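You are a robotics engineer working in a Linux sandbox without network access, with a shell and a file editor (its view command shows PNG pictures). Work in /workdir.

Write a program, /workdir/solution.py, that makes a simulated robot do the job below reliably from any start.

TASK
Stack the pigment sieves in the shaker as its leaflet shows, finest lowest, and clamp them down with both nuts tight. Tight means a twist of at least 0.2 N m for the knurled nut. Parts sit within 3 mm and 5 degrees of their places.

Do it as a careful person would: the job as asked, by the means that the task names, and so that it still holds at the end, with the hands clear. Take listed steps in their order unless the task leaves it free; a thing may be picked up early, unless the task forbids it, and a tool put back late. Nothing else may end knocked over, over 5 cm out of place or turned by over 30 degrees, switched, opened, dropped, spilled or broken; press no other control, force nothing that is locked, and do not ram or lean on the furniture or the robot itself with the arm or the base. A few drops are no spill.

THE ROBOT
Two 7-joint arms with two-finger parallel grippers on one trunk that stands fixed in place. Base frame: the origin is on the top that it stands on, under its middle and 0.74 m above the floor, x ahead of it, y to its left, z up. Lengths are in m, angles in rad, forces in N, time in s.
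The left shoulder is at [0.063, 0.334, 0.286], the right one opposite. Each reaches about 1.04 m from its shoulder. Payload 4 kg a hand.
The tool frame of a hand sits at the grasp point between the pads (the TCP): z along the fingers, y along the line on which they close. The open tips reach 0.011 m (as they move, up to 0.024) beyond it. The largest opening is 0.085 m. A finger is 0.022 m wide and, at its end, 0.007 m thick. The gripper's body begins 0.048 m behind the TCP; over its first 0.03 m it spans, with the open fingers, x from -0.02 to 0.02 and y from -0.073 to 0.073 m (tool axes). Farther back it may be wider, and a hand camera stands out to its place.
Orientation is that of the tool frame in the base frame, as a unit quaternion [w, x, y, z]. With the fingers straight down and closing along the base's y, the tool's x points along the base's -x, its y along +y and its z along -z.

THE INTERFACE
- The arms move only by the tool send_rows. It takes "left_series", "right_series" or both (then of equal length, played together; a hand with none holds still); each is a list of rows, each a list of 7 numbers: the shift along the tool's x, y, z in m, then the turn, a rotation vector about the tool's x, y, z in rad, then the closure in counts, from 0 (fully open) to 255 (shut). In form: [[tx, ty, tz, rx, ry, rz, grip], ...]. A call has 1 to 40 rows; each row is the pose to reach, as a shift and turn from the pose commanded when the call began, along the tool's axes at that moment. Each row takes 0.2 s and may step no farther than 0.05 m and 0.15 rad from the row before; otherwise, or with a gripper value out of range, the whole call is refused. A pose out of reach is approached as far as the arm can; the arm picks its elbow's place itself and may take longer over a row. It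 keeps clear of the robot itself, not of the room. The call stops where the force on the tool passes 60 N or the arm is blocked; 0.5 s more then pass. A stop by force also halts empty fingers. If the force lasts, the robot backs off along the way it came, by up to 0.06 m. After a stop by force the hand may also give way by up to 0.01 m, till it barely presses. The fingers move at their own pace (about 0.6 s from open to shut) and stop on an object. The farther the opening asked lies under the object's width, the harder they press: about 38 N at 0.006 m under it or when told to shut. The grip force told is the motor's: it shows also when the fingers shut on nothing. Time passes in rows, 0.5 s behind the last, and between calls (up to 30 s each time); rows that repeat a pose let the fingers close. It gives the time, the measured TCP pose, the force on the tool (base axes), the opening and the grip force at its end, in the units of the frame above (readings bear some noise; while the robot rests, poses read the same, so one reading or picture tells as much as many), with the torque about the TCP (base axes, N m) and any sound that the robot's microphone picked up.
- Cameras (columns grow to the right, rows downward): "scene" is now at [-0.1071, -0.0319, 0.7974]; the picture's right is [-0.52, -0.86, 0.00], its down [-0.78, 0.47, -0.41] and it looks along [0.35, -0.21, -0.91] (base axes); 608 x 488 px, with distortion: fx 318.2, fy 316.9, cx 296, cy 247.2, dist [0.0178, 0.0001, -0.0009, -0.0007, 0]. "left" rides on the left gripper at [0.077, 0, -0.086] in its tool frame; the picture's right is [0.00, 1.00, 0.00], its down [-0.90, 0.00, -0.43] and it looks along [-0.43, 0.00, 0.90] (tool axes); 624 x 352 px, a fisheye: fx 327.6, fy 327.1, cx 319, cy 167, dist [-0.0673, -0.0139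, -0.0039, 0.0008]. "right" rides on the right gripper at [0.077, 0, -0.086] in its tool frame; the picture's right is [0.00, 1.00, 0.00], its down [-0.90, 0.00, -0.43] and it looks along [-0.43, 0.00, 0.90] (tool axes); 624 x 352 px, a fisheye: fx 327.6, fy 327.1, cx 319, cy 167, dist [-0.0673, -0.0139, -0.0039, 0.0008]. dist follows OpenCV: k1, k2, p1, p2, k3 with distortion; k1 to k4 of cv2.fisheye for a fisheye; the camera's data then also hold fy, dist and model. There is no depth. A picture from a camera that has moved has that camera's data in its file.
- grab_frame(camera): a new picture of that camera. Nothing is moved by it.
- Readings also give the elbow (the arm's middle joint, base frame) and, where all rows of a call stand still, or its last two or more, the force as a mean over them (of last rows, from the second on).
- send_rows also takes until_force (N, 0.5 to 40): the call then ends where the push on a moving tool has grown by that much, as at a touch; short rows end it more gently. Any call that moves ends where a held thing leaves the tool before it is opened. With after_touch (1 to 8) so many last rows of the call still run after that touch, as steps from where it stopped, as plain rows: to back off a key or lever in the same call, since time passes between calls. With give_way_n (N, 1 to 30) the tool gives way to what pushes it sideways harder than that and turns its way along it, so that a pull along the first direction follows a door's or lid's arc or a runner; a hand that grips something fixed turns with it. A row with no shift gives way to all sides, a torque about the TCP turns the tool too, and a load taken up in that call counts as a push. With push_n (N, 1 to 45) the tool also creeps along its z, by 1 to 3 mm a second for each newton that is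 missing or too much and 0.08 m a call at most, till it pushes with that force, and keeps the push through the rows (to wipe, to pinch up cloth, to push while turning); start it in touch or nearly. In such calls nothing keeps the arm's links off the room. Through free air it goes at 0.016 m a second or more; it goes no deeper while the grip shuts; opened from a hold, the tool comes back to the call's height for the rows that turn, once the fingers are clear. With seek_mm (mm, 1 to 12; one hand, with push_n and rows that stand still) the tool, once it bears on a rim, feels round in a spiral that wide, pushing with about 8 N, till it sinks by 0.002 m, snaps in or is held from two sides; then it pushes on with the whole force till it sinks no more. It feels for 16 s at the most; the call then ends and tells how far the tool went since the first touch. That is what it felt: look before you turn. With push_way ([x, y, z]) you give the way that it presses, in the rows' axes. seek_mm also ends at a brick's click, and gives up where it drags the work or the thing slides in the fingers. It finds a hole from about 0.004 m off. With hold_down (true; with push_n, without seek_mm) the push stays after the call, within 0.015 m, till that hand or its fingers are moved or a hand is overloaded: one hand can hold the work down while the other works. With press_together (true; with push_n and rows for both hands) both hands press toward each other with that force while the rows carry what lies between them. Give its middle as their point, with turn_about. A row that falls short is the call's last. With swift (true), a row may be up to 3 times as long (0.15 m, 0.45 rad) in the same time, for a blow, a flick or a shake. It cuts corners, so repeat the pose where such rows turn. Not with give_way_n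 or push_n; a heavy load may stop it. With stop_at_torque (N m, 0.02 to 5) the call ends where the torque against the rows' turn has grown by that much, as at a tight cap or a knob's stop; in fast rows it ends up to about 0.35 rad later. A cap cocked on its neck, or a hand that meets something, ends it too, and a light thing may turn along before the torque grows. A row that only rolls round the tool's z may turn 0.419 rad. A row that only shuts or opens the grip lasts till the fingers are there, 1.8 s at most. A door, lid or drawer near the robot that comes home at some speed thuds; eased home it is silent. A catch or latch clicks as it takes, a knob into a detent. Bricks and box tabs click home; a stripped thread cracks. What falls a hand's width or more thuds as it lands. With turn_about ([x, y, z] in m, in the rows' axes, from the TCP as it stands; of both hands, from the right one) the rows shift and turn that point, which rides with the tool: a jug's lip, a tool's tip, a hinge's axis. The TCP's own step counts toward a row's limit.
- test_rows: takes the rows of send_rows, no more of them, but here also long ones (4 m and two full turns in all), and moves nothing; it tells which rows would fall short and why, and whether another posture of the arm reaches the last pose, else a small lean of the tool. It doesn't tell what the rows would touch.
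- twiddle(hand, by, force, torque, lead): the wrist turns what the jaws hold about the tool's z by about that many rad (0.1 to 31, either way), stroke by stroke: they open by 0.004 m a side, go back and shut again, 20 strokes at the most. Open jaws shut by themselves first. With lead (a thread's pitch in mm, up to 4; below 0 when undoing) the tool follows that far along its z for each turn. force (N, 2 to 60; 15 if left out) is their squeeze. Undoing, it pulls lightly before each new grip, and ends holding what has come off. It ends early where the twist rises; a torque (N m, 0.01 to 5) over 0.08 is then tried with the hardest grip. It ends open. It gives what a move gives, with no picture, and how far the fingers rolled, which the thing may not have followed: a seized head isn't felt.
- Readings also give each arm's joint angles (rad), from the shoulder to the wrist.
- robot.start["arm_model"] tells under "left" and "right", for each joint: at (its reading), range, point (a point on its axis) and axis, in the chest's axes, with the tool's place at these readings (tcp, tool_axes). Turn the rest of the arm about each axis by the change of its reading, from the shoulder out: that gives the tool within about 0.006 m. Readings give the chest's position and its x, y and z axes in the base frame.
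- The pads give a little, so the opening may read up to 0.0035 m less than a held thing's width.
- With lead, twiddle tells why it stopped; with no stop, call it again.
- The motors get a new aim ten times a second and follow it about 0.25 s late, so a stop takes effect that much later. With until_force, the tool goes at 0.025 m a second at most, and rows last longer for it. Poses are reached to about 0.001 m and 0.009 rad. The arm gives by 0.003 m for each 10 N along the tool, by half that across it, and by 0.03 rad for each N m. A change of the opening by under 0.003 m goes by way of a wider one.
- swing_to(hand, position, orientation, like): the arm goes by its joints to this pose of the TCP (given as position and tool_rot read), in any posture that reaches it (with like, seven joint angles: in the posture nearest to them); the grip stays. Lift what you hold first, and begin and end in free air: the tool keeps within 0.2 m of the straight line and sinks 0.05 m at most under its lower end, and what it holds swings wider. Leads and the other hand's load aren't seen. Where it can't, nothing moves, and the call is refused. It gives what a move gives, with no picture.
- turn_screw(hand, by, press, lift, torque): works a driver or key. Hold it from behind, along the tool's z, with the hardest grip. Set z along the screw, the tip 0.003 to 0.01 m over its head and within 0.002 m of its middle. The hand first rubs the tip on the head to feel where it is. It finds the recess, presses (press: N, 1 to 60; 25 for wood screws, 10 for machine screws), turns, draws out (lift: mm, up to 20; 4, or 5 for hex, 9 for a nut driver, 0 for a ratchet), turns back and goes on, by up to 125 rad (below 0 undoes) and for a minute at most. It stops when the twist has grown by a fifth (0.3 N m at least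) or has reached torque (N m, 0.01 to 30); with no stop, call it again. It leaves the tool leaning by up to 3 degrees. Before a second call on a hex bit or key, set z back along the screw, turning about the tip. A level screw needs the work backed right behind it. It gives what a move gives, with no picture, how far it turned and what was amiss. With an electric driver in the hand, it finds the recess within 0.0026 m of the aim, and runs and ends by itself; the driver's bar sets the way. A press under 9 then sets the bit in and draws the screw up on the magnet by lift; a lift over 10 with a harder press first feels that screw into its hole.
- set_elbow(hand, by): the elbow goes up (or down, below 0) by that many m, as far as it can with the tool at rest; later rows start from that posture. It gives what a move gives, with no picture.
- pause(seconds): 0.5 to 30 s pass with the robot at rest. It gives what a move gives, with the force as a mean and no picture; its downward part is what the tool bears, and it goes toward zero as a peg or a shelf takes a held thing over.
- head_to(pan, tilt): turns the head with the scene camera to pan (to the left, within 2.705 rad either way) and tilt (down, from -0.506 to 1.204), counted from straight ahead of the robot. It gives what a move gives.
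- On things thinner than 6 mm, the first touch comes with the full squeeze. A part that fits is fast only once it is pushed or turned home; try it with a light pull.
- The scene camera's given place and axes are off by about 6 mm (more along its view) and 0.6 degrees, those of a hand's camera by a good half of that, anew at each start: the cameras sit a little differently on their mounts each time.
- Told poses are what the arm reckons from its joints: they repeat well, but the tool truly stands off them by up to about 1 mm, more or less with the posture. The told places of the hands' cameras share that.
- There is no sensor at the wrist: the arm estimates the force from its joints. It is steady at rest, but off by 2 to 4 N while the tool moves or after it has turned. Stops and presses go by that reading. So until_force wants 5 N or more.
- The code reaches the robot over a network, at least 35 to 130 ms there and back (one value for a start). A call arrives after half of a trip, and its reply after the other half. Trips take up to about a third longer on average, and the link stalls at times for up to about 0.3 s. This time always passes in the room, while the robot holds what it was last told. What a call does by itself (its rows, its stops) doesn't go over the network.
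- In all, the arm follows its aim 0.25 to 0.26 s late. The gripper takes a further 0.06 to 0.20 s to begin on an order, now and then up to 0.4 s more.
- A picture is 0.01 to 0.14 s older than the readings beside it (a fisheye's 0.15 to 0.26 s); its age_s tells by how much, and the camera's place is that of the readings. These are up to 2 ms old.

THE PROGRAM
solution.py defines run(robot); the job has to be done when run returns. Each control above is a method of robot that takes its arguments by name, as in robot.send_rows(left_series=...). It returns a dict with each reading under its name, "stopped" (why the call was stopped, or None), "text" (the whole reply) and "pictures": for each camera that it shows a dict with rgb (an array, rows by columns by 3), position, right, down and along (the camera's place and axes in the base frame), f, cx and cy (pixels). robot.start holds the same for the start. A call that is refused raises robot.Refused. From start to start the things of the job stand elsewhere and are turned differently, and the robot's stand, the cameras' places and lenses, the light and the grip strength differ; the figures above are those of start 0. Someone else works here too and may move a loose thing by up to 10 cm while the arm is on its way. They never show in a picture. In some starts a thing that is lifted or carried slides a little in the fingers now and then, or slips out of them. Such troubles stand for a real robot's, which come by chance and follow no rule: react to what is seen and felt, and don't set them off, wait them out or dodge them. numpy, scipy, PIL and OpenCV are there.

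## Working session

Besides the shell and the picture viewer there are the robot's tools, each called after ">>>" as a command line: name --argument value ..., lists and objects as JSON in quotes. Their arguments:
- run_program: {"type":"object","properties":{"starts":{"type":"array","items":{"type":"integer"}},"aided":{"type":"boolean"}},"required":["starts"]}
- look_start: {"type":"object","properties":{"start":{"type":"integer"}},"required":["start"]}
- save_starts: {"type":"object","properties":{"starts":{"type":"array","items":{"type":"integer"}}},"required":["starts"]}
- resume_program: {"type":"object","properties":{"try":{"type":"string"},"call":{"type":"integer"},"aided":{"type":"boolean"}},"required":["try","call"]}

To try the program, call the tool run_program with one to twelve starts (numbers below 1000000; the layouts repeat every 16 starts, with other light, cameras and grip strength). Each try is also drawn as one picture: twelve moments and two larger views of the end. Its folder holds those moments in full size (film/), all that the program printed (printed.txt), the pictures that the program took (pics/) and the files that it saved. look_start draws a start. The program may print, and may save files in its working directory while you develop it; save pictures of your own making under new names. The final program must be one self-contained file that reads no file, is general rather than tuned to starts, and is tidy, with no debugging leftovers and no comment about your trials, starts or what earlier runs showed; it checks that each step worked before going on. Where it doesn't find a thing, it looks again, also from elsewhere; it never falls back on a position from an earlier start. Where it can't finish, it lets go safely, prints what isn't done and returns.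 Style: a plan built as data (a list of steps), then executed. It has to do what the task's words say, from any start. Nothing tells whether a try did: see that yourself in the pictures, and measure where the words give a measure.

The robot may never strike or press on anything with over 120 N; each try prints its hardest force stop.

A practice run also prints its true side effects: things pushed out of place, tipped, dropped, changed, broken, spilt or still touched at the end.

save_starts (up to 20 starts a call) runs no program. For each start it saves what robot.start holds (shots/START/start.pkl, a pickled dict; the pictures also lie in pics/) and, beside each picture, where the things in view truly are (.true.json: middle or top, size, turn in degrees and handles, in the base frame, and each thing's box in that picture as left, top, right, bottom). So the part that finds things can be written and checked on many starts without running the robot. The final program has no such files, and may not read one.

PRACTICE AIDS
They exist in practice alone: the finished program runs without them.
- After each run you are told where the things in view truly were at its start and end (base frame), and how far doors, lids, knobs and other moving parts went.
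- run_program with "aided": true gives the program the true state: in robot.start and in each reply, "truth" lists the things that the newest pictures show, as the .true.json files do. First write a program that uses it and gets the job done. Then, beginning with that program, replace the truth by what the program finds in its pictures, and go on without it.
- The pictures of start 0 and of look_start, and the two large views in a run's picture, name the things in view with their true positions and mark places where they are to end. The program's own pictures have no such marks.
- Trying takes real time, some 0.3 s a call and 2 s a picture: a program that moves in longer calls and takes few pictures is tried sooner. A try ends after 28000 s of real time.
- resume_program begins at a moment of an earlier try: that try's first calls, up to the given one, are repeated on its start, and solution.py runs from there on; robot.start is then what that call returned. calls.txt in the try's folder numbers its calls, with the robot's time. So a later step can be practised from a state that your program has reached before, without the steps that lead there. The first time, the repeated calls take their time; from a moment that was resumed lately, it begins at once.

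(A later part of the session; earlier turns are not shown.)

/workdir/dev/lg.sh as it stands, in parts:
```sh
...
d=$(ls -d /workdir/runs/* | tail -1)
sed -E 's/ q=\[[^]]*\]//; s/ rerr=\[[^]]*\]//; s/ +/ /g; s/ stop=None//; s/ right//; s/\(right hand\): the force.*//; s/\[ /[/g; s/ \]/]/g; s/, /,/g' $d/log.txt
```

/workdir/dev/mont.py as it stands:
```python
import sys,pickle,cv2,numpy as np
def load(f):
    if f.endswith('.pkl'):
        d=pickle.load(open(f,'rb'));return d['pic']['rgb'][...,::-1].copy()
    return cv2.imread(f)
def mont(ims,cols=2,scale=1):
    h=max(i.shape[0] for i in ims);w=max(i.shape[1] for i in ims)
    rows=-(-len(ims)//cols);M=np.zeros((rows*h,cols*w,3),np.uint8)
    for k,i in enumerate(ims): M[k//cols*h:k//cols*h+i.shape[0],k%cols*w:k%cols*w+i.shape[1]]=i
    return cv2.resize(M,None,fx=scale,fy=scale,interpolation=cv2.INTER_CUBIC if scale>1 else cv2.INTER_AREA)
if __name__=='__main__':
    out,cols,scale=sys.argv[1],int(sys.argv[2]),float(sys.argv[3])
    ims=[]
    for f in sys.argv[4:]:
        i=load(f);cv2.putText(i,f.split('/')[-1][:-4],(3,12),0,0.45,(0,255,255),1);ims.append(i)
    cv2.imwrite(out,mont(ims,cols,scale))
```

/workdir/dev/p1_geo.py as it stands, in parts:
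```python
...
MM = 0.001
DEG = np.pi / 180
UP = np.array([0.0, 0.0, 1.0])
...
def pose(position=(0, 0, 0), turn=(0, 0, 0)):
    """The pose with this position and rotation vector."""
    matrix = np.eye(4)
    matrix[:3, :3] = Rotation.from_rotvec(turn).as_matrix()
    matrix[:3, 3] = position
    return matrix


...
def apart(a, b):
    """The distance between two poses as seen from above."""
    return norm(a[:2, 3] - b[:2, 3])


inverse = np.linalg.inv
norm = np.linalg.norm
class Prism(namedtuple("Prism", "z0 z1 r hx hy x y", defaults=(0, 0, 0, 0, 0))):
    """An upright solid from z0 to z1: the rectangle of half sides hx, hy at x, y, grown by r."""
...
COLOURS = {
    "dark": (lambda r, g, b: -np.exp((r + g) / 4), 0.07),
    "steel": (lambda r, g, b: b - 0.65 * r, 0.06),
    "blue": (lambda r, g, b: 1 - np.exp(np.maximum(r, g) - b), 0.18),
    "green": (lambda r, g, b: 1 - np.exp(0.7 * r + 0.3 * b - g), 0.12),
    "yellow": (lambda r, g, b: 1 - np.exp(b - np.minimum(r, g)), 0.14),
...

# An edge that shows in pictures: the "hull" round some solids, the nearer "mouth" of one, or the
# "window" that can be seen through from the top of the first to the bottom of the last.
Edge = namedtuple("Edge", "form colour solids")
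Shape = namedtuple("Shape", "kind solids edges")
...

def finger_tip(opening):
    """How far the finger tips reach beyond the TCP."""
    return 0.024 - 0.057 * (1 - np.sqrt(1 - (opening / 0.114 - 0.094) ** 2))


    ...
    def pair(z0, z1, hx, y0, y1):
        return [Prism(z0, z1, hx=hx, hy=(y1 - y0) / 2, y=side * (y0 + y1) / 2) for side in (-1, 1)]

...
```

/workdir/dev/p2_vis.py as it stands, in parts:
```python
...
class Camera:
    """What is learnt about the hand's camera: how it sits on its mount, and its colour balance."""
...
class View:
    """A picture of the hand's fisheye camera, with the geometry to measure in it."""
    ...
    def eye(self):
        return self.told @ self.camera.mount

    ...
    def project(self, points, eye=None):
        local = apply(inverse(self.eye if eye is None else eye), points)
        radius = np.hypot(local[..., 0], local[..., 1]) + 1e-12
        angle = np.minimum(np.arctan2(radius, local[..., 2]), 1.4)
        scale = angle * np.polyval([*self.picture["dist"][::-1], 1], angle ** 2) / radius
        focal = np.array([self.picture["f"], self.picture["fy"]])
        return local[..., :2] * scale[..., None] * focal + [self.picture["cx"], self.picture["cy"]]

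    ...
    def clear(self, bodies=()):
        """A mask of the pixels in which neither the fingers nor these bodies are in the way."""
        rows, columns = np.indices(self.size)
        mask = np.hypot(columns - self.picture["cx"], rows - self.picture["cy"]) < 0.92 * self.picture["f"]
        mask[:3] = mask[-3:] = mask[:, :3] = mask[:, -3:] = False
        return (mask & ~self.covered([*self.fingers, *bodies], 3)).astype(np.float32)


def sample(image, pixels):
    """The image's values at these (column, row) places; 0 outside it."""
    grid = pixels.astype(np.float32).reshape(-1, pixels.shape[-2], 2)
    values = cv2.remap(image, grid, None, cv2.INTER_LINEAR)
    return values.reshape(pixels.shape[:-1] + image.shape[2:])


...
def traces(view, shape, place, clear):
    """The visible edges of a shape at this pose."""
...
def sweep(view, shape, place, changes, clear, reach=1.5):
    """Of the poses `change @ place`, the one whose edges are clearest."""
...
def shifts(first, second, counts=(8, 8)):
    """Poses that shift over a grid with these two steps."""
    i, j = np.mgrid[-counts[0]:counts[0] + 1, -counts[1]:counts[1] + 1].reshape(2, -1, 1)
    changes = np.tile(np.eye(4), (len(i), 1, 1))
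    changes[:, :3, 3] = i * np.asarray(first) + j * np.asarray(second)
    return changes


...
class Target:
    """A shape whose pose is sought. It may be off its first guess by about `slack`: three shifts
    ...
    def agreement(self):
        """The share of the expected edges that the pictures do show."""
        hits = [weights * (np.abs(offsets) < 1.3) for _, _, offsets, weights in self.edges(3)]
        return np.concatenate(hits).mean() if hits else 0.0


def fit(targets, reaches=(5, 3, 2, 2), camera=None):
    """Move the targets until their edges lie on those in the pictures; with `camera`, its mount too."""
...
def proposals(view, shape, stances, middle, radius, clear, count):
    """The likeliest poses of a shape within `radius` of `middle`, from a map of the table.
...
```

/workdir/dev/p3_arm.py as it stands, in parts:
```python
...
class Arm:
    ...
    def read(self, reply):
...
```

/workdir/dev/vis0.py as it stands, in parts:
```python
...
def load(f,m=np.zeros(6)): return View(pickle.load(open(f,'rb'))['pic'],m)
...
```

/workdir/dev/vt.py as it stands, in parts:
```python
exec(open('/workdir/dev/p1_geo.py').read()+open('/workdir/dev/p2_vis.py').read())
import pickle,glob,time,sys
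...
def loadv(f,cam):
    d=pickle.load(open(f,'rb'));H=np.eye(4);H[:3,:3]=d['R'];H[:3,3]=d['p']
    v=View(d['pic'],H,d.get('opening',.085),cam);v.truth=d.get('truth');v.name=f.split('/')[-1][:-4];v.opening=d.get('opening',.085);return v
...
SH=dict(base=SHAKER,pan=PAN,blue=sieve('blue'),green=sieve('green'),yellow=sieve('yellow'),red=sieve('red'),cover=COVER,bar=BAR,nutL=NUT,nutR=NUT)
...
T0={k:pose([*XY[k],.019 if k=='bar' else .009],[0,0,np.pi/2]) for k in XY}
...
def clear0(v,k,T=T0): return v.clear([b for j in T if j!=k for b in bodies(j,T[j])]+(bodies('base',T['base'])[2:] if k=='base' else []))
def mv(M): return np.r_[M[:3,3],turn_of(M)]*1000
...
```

```bash
cd /workdir && sed -E 's/ q=\[[^]]*, ([^],]*)\]/ j7=\1/; s/ rerr=\[[^]]*\]//; s/ err=\[[^]]*\]//; s/ +/ /g; s/ stop=None//; s/ right//; s/\(right hand\): the force.*//; s/\[ /[/g; s/ \]/]/g; s/, /,/g' runs/008_start0/log.txt | cut -c1-230 | tail -52; tail -32 runs/008_start0/solution.py
```

```text
t=612.6 p=[0.2696 -0.3895 0.1981] F=[0.4,0.7,-0.3] T=[-0.15,-0.02,-0.1] op=0.0359 gf=0.1 j7=0.005 stop=the twist at the wrist rose to the torque asked for
EXTRA {'stopped': 'the twist at the wrist rose to the torque asked for','fingers rolled': 5.986,'strokes': 6}
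 knurled nut [0.27,-0.39,0.178] 113.0 0 [0.17,0.185] rel [0.4 -0.5 -20.1] [(' bar',[0.27,-0.329,0.166],89.0,0),('base',[0.27,-0.33,0.094],89.0,0)]
t=613.6 p=[0.2696 -0.3895 0.1981] F=[0.4,0.6,-0.3] T=[-0.11,0.0,-0.09] op=0.0452 gf=0.1 j7=0.005
t=614.4 p=[0.2698 -0.3897 0.2303] F=[0.2,1.2,-0.6] T=[-0.17,-0.05,0.01] op=0.0452 gf=0.0 j7=0.051
== tq 0.3
t=616.6 p=[0.2716 -0.2707 0.2298] F=[0.1,-1.0,1.1] T=[0.0,-0.03,0.11] op=0.0452 gf=0.0 j7=-0.792
 knurled nut [0.271,-0.27,0.177] -154.0 0 [0.169,0.184] rel [-0.6 0.7 -52.8] [(' bar',[0.27,-0.329,0.166],89.0,0),('base',[0.27,-0.33,0.094],89.0,0)]
t=617.4 p=[0.2717 -0.2711 0.1968] F=[0.4,0.8,-0.1] T=[-0.2,-0.1,0.02] op=0.0452 gf=0.1 j7=-0.778
t=618.2 p=[0.2717 -0.2711 0.1968] F=[-0.3,0.6,-0.1] T=[-0.32,-0.12,0.09] op=0.0452 gf=0.0 j7=-0.773
t=619.0 p=[0.2712 -0.2702 0.1969] F=[0.0,0.2,-0.7] T=[-0.27,-0.05,-0.02] op=0.0452 gf=0.1 j7=-0.778
t=645.2 p=[0.2713 -0.2695 0.1963] F=[0.9,-0.7,0.3] T=[0.03,0.02,-0.01] op=0.0367 gf=0.0 j7=-0.73 stop=the twist at the wrist rose to the torque asked for
EXTRA {'stopped': 'the twist at the wrist rose to the torque asked for','fingers rolled': 2.653,'strokes': 4}
 knurled nut [0.271,-0.269,0.176] 52.0 0 [0.169,0.184] rel [-0.3 0.5 -20.3] [(' bar',[0.27,-0.329,0.165],89.0,1),('base',[0.27,-0.329,0.094],89.0,0)]
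t=646.5 p=[0.2713 -0.2695 0.1963] F=[0.8,-0.7,0.3] T=[0.03,-0.01,-0.01] op=0.0449 gf=0.1 j7=-0.73
t=647.2 p=[0.2712 -0.2696 0.23] F=[0.2,0.5,-0.4] T=[-0.34,-0.16,0.03] op=0.0449 gf=0.1 j7=-0.686
== tq 0.3
t=649.4 p=[0.2722 -0.3896 0.2305] F=[1.3,0.2,0.4] T=[-0.18,0.08,-0.09] op=0.0449 gf=0.1 j7=-0.77
 knurled nut [0.27,-0.389,0.178] 113.0 0 [0.17,0.185] rel [-2.2 0.6 -52.5] [(' bar',[0.27,-0.329,0.165],89.0,1),('base',[0.27,-0.329,0.094],89.0,0)]
t=650.2 p=[0.2701 -0.3902 0.1972] F=[1.0,-1.8,0.3] T=[0.25,0.02,0.04] op=0.0449 gf=0.0 j7=-0.817
t=651.0 p=[0.2706 -0.3894 0.1987] F=[1.2,-1.9,0.0] T=[0.29,0.0,-0.08] op=0.0449 gf=0.1 j7=-0.82
t=651.7 p=[0.271 -0.3903 0.1983] F=[1.2,-1.5,0.5] T=[0.26,0.04,-0.16] op=0.0449 gf=0.0 j7=-0.82
t=677.5 p=[0.2697 -0.3896 0.1974] F=[0.8,0.8,-0.8] T=[-0.24,0.02,0.13] op=0.0359 gf=0.1 j7=-0.768 stop=the twist at the wrist rose to the torque asked for
EXTRA {'stopped': 'the twist at the wrist rose to the torque asked for','fingers rolled': 2.985,'strokes': 4}
 knurled nut [0.27,-0.389,0.177] -62.0 0 [0.17,0.185] rel [0.3 0.6 -20.4] [(' bar',[0.27,-0.329,0.165],89.0,0),('base',[0.27,-0.329,0.094],89.0,0)]
t=678.6 p=[0.2697 -0.3896 0.1974] F=[0.9,0.8,-0.6] T=[-0.23,0.02,0.12] op=0.0452 gf=0.0 j7=-0.768
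t=679.5 p=[0.269 -0.3892 0.2303] F=[1.9,-0.1,-0.6] T=[-0.04,0.13,0.14] op=0.0452 gf=0.1 j7=-0.721
== tq 0.3
t=681.4 p=[0.2716 -0.2718 0.2299] F=[1.9,0.3,0.6] T=[-0.23,0.12,-0.03] op=0.0452 gf=0.2 j7=-0.932
 knurled nut [0.271,-0.269,0.176] 52.0 0 [0.169,0.184] rel [-0.6 2.8 -53.9] [(' bar',[0.27,-0.329,0.165],89.0,0),('base',[0.27,-0.329,0.094],89.0,0)]
t=682.3 p=[0.2717 -0.2707 0.1966] F=[0.9,1.0,-0.5] T=[-0.18,-0.11,0.11] op=0.0452 gf=0.0 j7=-0.941
t=683.0 p=[0.272 -0.2691 0.195] F=[0.4,0.1,-0.2] T=[-0.12,-0.08,0.14] op=0.0452 gf=0.1 j7=-0.937
t=683.8 p=[0.2714 -0.2701 0.1964] F=[0.1,0.0,-0.2] T=[-0.07,-0.14,0.15] op=0.0452 gf=0.0 j7=-0.941
t=695.7 p=[0.2716 -0.2695 0.1964] F=[2.4,-0.3,0.8] T=[-0.04,0.23,0.17] op=0.0378 gf=0.0 j7=-1.096 stop=the twist at the wrist rose to the torque asked for
EXTRA {'stopped': 'the twist at the wrist rose to the torque asked for','fingers rolled': 0.192,'strokes': 2}
 knurled nut [0.271,-0.269,0.176] 51.0 0 [0.169,0.184] rel [-0.6 0.5 -20.4] [(' bar',[0.27,-0.329,0.165],89.0,0),('base',[0.27,-0.329,0.094],89.0,0)]
t=696.8 p=[0.2716 -0.2695 0.1964] F=[2.3,-0.2,0.8] T=[-0.03,0.21,0.16] op=0.0449 gf=0.0 j7=-1.096
t=697.5 p=[0.2712 -0.2688 0.2305] F=[0.6,0.0,0.0] T=[-0.26,-0.04,0.07] op=0.0449 gf=0.0 j7=-1.107
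== tq 0.3
t=699.1 p=[0.2716 -0.3915 0.2297] F=[0.7,0.2,2.5] T=[-0.26,-0.03,0.1] op=0.0449 gf=0.0 j7=-0.747
 knurled nut [0.27,-0.389,0.177] -62.0 0 [0.17,0.185] rel [-1.6 2.5 -52.7] [(' bar',[0.27,-0.329,0.165],89.0,0),('base',[0.27,-0.329,0.094],89.0,0)]
t=700.0 p=[0.2701 -0.3896 0.1974] F=[0.8,-0.9,0.6] T=[0.0,-0.08,0.23] op=0.0449 gf=0.0 j7=-0.791
t=700.7 p=[0.2709 -0.39 0.1966] F=[0.7,-0.4,0.5] T=[-0.01,-0.08,0.21] op=0.0449 gf=0.0 j7=-0.789
t=701.5 p=[0.2711 -0.3899 0.1975] F=[1.1,-0.7,0.2] T=[-0.06,0.05,0.23] op=0.0449 gf=0.0 j7=-0.791
t=712.9 p=[0.2713 -0.3893 0.1973] F=[1.2,0.2,0.4] T=[-0.31,0.21,0.14] op=0.0374 gf=0.1 j7=-0.791 stop=the twist at the wrist rose to the torque asked for
EXTRA {'stopped': 'the twist at the wrist rose to the torque asked for','fingers rolled': 0.017,'strokes': 2}
 knurled nut [0.27,-0.389,0.177] -62.0 0 [0.17,0.185] rel [-1.3 0.3 -20.3] [(' bar',[0.27,-0.329,0.165],89.0,0),('base',[0.27,-0.329,0.094],89.0,0)]
t=714.0 p=[0.2713 -0.3893 0.1973] F=[1.2,0.1,0.4] T=[-0.31,0.22,0.12] op=0.0456 gf=0.0 j7=-0.791
t=714.8 p=[0.2713 -0.3897 0.2303] F=[1.0,0.0,-0.1] T=[-0.06,0.11,-0.02] op=0.0456 gf=0.1 j7=-0.744
t=715.7 p=[0.2715 -0.3299 0.2299] F=[2.0,0.9,0.7] T=[-0.21,0.1,-0.03] op=0.0456 gf=0.1 j7=-0.855
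t=716.5 p=[0.2714 -0.3313 0.2299] F=[1.5,0.5,0.3] T=[-0.24,0.23,-0.05] op=0.0456 gf=0.1 j7=-0.846
t=717.3 p=[0.2722 -0.3304 0.2296] F=[1.7,0.4,0.3] T=[-0.19,0.32,0.03] op=0.0452 gf=0.1 j7=-0.841
    r=a.r.grab_frame(camera='right')
    ts=[t for t in r['truth'] if any(n in t['name'] for n in names)]
    t=min(ts,key=lambda t:np.linalg.norm(np.array(t['centre'])-near))
    LOG('   ',t['name'],t['centre'],t['yaw'],t['tilt'],t['foot_top_z'],'rel',np.round((t['centre']-a.pos)*1000,1),[(u['name'][-4:],u['centre'],u['yaw'],u['tilt']) for u in r['truth'] if u['name'][-4:] in('base',' bar')])
    return np.array(t['centre'])
def extra(r): LOG('EXTRA',{k:v for k,v in r.items() if not k.startswith(('left','right','chest','head','stopped in','time')) and k not in('text','truth','pictures')})
def run(robot):
    a=Arm(robot,'right');l=Arm(robot,'left')
    B=np.array([.2716,-.3308]);off=np.array([.0006,-.0008])
    for n,p,q,e in (('nutL',[.391,-.186],B+[0,.06],0),('nutR',[.391,-.474],B-[0,.06],.001)):
        LOG('==',n)
        p=p+off
        a.go([*p,0.23],down(180),n=1,grip=120)
        a.go([*p,0.1],n=1);a.snap(n+'_above')
        a.go([*p,0.036]);a.move(grip=255)
        a.go([*p,0.06],n=1);a.snap(n+'_lift')
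        a.go([*p,0.23],n=1);a.go([*q,0.23],n=1)
        rel=tr(a,['nut'],a.pos)[:2]+off-a.pos[:2]+[e,0]
        a.go([*(q-rel),0.212]);a.snap(n+'_pre')
        a.go([*(q-rel),0.197],n=1,until_force=6,step=.001);a.snap(n+'_set');tr(a,['nut'],a.pos)
        for k in range(2):
            r=a.last=robot.twiddle(hand='right',by=14,force=15,torque=.07,lead=1.25);a.sync();a.log();extra(r);tr(a,['nut'],a.pos);a.snap(n+f'_tw{k}')
        a.move(grip=120);a.go([*q,.23],n=1);a.snap(n+'_after')
    for tq in (.07,.3,.3):
      for q in (B+[0,.06],B-[0,.06]):
        LOG('== tq',tq)
        a.go([*q,.23],down(180),n=1,grip=120);c=tr(a,['nut'],a.pos)
        a.go([*(c[:2]+off),c[2]+.02])
        r=a.last=robot.twiddle(hand='right',by=12,force=15,torque=tq,lead=1.25);a.sync();a.log();extra(r);tr(a,['nut'],a.pos)
        a.move(grip=120);a.go([*a.pos[:2],.23],n=1)
    a.go([*B,.23],down(180));a.snap('end')
    print(r['text'][-400:])
```

```bash
cd /workdir/dev && python - <<'E'
s=open('p1_geo.py').read()
s=s.replace('''def finger_tip(opening):''','''# The outline of the open finger pads in the tool frame.
PADS = Shape("pads", [], [Edge("hull", "dark", [Prism(-0.022, 0.0105, hx=0.0097, hy=0.00415, x=-0.0009, y=y)])
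                          for y in (-0.04665, 0.04665)])


def finger_tip(opening):''')
open('p1_geo.py','w').write(s)
s=open('p2_vis.py').read()
s=s.replace('''        """The share of the expected edges that the pictures do show."""
        hits = [weights * (np.abs(offsets) < 1.3) for _, _, offsets, weights in self.edges(3)]
        return np.concatenate(hits).mean() if hits else 0.0
''','''        """The share of the expected edges that the pictures do show."""
        edges = list(self.edges(3))
        if sum(trace.share for _, trace, _, _ in edges) < 0.3:
            return 0.0
        return np.concatenate([weights * (np.abs(offsets) < 1.3) for _, _, offsets, weights in edges]).mean()
''')
s+='''

SLIDING = np.r_[10 * MM, 10 * MM, 0, 0, 0, 8 * DEG]
FREE = np.r_[8 * MM, 8 * MM, 8 * MM, 8 * DEG, 8 * DEG, 8 * DEG]


def pads_target(view):
    return Target(PADS, view.hand, np.zeros(6), [(view, np.ones(view.size, np.float32))])


def align_with_pads(view):
    """Shift the camera's mount until the open fingers show where they are."""
    pads = pads_target(view)
    right, down, along = view.eye[:3, :3].T
    grid = [pose(depth * along) @ shifts(0.7 * MM * right, 0.7 * MM * down, (20, 20)) for depth in np.arange(-5, 6) * 3 * MM]
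    seen = sweep(view, PADS, view.hand, np.vstack(grid), pads.sights[0][1], 2)
    view.camera.mount = inverse(view.told) @ view.hand @ inverse(seen) @ view.eye
    pads = Target(PADS, view.hand, FREE * [1, 1, 1, 0, 0, 0], pads.sights)
    fit([pads])
    view.camera.mount = inverse(view.told) @ view.hand @ inverse(pads.place()) @ view.eye


def true_to_colour(view, shape, place, clear):
    """Whether the outline is as strongly coloured as the shape should be."""
    trace = traces(view, shape, place, clear)[0]
    inside, outside = (sample(view.logs, trace.pixels + reach * trace.normals) for reach in (-2, 2))
    if trace.colour in PURITY:
        return np.percentile(COLOURS[trace.colour][0](*inside.T), 60) > PURITY[trace.colour]
    return np.median(np.ptp(inside, axis=1)) < 0.3 and np.median(np.ptp(outside, axis=1)) < 0.5


def spot(view, shape, stances, middle, radius, clear, count=4):
    """Where a picture shows the shape: (agreement, pose) pairs, the best first."""
    found = []
    grid = shifts([2 * MM, 0, 0], [0, 2 * MM, 0], (11, 11))
    for place in proposals(view, shape, stances, middle, radius, clear, count):
        target = Target(shape, sweep(view, shape, place, grid, clear, 2.5), SLIDING, [(view, clear)])
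        fit([target], (7, 4, 3, 2))
        agreement = target.agreement()
        if agreement > 0.25 and true_to_colour(view, shape, target.place(), clear):
            found.append((agreement, target.place()))
    return sorted(found, key=lambda pair: -pair[0])
'''
open('p2_vis.py','w').write(s)
s=open('p1_geo.py').read()
s=s.replace('''# An edge that shows in''','''PURITY = {"blue": 0.33, "green": 0.3, "yellow": 0.38, "red": 0.38}     # the least measure on the thing itself

# An edge that shows in''').replace("}\n\nPURITY","}\nPURITY")
open('p1_geo.py','w').write(s)
E
cat > t8.py <<'E'
import vt
from vt import *
vt.true_to_colour=lambda *a:True
def stances(k):
    z=.019 if k=='bar' else .009
    return [pose([0,0,z],a*UP) for a in (np.arange(0,180,7.5)*DEG if k in('bar','base') else [0])]
out=[]
for s in range(int(sys.argv[1]),60,2):
  S=pickle.load(open(f'../shots/{s}/start.pkl','rb'))
  for h in('right','left'):
    q=S[h+'_tool_rot'];H=pose(S[h+'_position'],Rotation.from_quat([*q[1:],q[0]]).as_rotvec())
    cam=Camera();v=View(S['pictures'][h],H,.085,cam);m=cam.mount.copy();align_with_pads(v);pa=pads_target(v).agreement()
    out.append((s,h,'pads',pa,mv(inverse(m)@cam.mount)[:3]))
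    cl=v.clear()
    for k in SH:
        if k=='nutR': continue
        ks=['nutL','nutR'] if k=='nutL' else [k]
        F=spot(v,SH[k],stances(k),[.3,-.33],.42,cl,6)
        for j in ks: out.append((s,h,'vis',j,traces(v,SH[j],T0[j],clear0(v,j))[0].share,max([a for a,p in F if apart(p,T0[j])<.02],default=0),norm(v.eye[:3,3]-T0[j][:3,3])))
        for a,p in F:
            t=traces(v,SH[k],p,cl)[0]
            if not len(t.points): continue
            i,o=(sample(v.logs,t.pixels+r*t.normals) for r in(-2,2))
            out.append((s,h,'hit',k,a,min(apart(p,T0[j]) for j in ks),t.share,np.percentile(COLOURS[t.colour][0](*i.T),60),np.median(np.ptp(i,axis=1)),np.median(np.ptp(o,axis=1)),*p[:2,3]))
pickle.dump(out,open(f'/tmp/t8_{sys.argv[1]}.pkl','wb'))
E
cat > t8r.py <<'E'
import pickle,numpy as np
np.set_printoptions(precision=2,suppress=True,linewidth=200)
O=sum([pickle.load(open(f'/tmp/t8_{i}.pkl','rb')) for i in(0,1)],[])
P=[o for o in O if o[2]=='pads'];print('pads',np.percentile([o[3] for o in P],[0,5,50,100]),np.std([o[4] for o in P],0),np.abs([o[4] for o in P]).max(0))
for k in 'base pan blue green yellow red cover bar nutL nutR'.split():
    V=[o for o in O if o[2]=='vis' and o[3]==k and o[4]>.7]
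    print(k,len(V),'agree',np.percentile([o[5] for o in V],[0,5,25,50]),'bad',[(o[0],o[1][0],round(float(o[5]),2),round(float(o[6]),2)) for o in V if o[5]<.5][:6])
    H=np.array([[o[0],*o[4:]] for o in O if o[2]=='hit' and o[3]==k])
    if not len(H): continue
    T=H[(H[:,2]<.015)&(H[:,1]>.6)];F=H[H[:,2]>.03];F=F[np.argsort(-F[:,1])]
    print('   true: pur',np.percentile(T[:,4],[0,5,50,100]),'in',np.percentile(T[:,5],[0,50,95,100]),'out',np.percentile(T[:,6],[0,50,95,100]),'nfalse>.6',(F[:,1]>.6).sum());print(F[F[:,3]>.6][:3])
E
time (OMP_NUM_THREADS=1 python t8.py 0 & OMP_NUM_THREADS=1 python t8.py 1; wait); python t8r.py
```

```text
pads [0.38 0.49 0.59 0.66] [2.12 2.04 4.22] [ 5.01  5.21 10.29]
real	2m35.993s
user	4m49.190s
sys	0m15.832s
Traceback (most recent call last):
  File "/workdir/dev/t8r.py", line 7, in <module>
    print(k,len(V),'agree',np.percentile([o[5] for o in V],[0,5,25,50]),'bad',[(o[0],o[1][0],round(float(o[5]),2),round(float(o[6]),2)) for o in V if o[5]<.5][:6])
                           ~~~~~~~~~~~~~^^^^^^^^^^^^^^^^^^^^^^^^^^^^^^^
IndexError: index -1 is out of bounds for axis 0 with size 0
```

```bash
cd /workdir/dev && sed -i "s/o\[4\]>.7\]/o[4]>(.3 if k=='base' else .7)]/; s/F\[:,3\]>.6/F[:,3]>.3/" t8r.py && python t8r.py
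```

```text
pads [0.38 0.49 0.59 0.66] [2.12 2.04 4.22] [ 5.01  5.21 10.29]
base 22 agree [0.93 0.96 0.98 0.99] bad []
   true: pur [-0.62 -0.6  -0.57 -0.49] in [0.05 0.07 0.1  0.12] out [0.12 0.18 0.24 0.28] nfalse>.6 237
[[22.    0.99  0.33  0.47 -0.68  0.22  0.1   0.41 -0.04]
 [20.    0.97  0.3   0.49 -0.7   0.21  0.21  0.45 -0.09]
 [30.    0.95  0.3   0.49 -0.75  0.22  0.08  0.41 -0.06]]
pan 1 agree [0.98 0.98 0.98 0.98] bad []
   true: pur [-0.15 -0.15 -0.13 -0.05] in [0.03 0.03 0.05 0.05] out [0.2  0.21 0.22 0.23] nfalse>.6 92
[[ 0.    1.    0.5   0.38  0.25  0.55  0.08  0.32 -0.58]
 [57.    1.    0.5   1.    0.31  0.82  0.09  0.32 -0.58]
 [20.    1.    0.48  0.44  0.12  0.67  0.17  0.32 -0.55]]
blue 25 agree [0.81 0.85 1.   1.  ] bad []
   true: pur [0.28 0.31 0.36 0.42] in [0.42 0.58 0.74 0.78] out [0.07 0.19 0.24 0.26] nfalse>.6 12
[[59.    0.76  0.53  0.4   0.02  0.02  0.22  0.2  -0.06]
 [49.    0.76  0.52  0.45 -0.11  0.23  0.86  0.33 -0.06]
 [27.    0.74  0.53  0.38 -0.01  0.03  0.23  0.21 -0.06]]
green 8 agree [0.61 0.64 0.71 0.74] bad []
   true: pur [0.2  0.23 0.34 0.44] in [0.18 0.38 0.51 0.55] out [0.14 0.2  0.27 0.3 ] nfalse>.6 34
[[25.    0.86  0.12  0.31 -0.02  0.05  0.4   0.33 -0.09]
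 [21.    0.84  0.12  0.3  -0.02  0.07  0.44  0.33 -0.09]
 [20.    0.81  0.12  0.32 -0.03  0.05  0.44  0.33 -0.09]]
yellow 1 agree [0.99 0.99 0.99 0.99] bad []
   true: pur [0.48 0.5  0.54 0.58] in [0.79 0.96 1.03 1.04] out [0.3  0.32 0.34 0.35] nfalse>.6 0
[[13.    0.44  0.07  0.53  0.29  0.39  0.35  0.25 -0.55]
 [41.    0.38  0.46  0.43  0.1   0.17  0.18  0.43 -0.06]
 [47.    0.35  0.45  0.44  0.11  0.18  0.18  0.43 -0.06]]
red 39 agree [0.76 0.86 0.89 0.92] bad []
   true: pur [0.27 0.3  0.46 0.55] in [0.3  0.69 0.83 0.87] out [0.09 0.24 0.3  0.31] nfalse>.6 0
[[ 3.    0.48  0.4   0.98  0.2   0.97  0.31  0.24 -0.48]
 [15.    0.45  0.4   1.    0.21  0.75  0.31  0.24 -0.48]
 [23.    0.41  0.4   1.    0.19  0.9   0.31  0.24 -0.48]]
cover 1 agree [1. 1. 1. 1.] bad []
   true: pur [-0.25 -0.24 -0.15 -0.04] in [0.02 0.04 0.05 0.05] out [0.16 0.27 0.37 0.38] nfalse>.6 66
[[54.    1.    0.51  0.41 -0.13  0.03  0.22  0.2  -0.07]
 [19.    1.    0.11  0.36  0.15  0.66  0.18  0.32 -0.57]
 [13.    1.    0.52  0.44 -0.05  0.03  0.19  0.21 -0.06]]
bar 120 agree [0.84 0.9  0.92 0.94] bad []
   true: pur [-0.77 -0.62 -0.56 -0.44] in [0.03 0.06 0.09 0.1 ] out [0.11 0.21 0.26 0.27] nfalse>.6 398
[[52.    0.87  0.23  1.   -0.67  0.16  0.21  0.47 -0.55]
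 [54.    0.87  0.23  1.   -0.72  0.11  0.24  0.47 -0.55]
 [ 8.    0.87  0.25  1.   -0.7   0.22  0.27  0.48 -0.09]]
nutL 110 agree [0.88 0.97 1.   1.  ] bad []
   true: pur [0.18 0.3  0.49 0.58] in [0.19 0.84 0.94 0.99] out [0.04 0.25 0.3  0.33] nfalse>.6 6
[[30.    1.    0.12  0.44 -0.58  0.46  0.84  0.32 -0.58]
 [57.    0.83  0.13  0.5  -0.53  0.44  0.79  0.32 -0.58]
 [49.    0.75  0.14  0.5  -0.46  0.4   0.8   0.32 -0.59]]
nutR 108 agree [0.   0.   0.88 0.97] bad [(22, 'r', 0.0, 0.37), (36, 'r', 0.0, 0.38), (50, 'r', 0.0, 0.42), (7, 'r', 0.0, 0.42), (9, 'r', 0.0, 0.39), (13, 'r', 0.0, 0.44)]
```

```bash
cd /workdir/dev && cat > t9.py <<'E'
from vt import *
REF=pickle.load(open('ref.pkl','rb'));ims=[]
Y=dict(blue=112,green=77,yellow=103,red=68)
for s in (60,19):
  cam=Camera();V=[loadv(f,cam) for f in sorted(glob.glob(f'../runs/012_start{s}/*.pkl'))];cam.mount=REF[s]
  for k in Y:
    for i in ((0,2,10) if k in('blue','yellow') else (0,1,14)):
        v=V[i];a,z=np.meshgrid(np.arange(-90,90.1,.4)*DEG,np.arange(.040,-.001,-.0003));a=a+(Y[k]-90)*DEG
        P=T0[k][:3,3]+np.stack([.038*np.cos(a),.038*np.sin(a),z],-1)
        im=sample(v.picture['rgb'],v.project(P))[...,::-1].copy();im[:8,::25]=0;im[:20,225]=(0,0,255);im[[33,67,100],:8]=0;ims.append(im)
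cv2.imwrite('../v/a.png',mont(ims,3))
E
python t9.py
```

```text
(no output)
```

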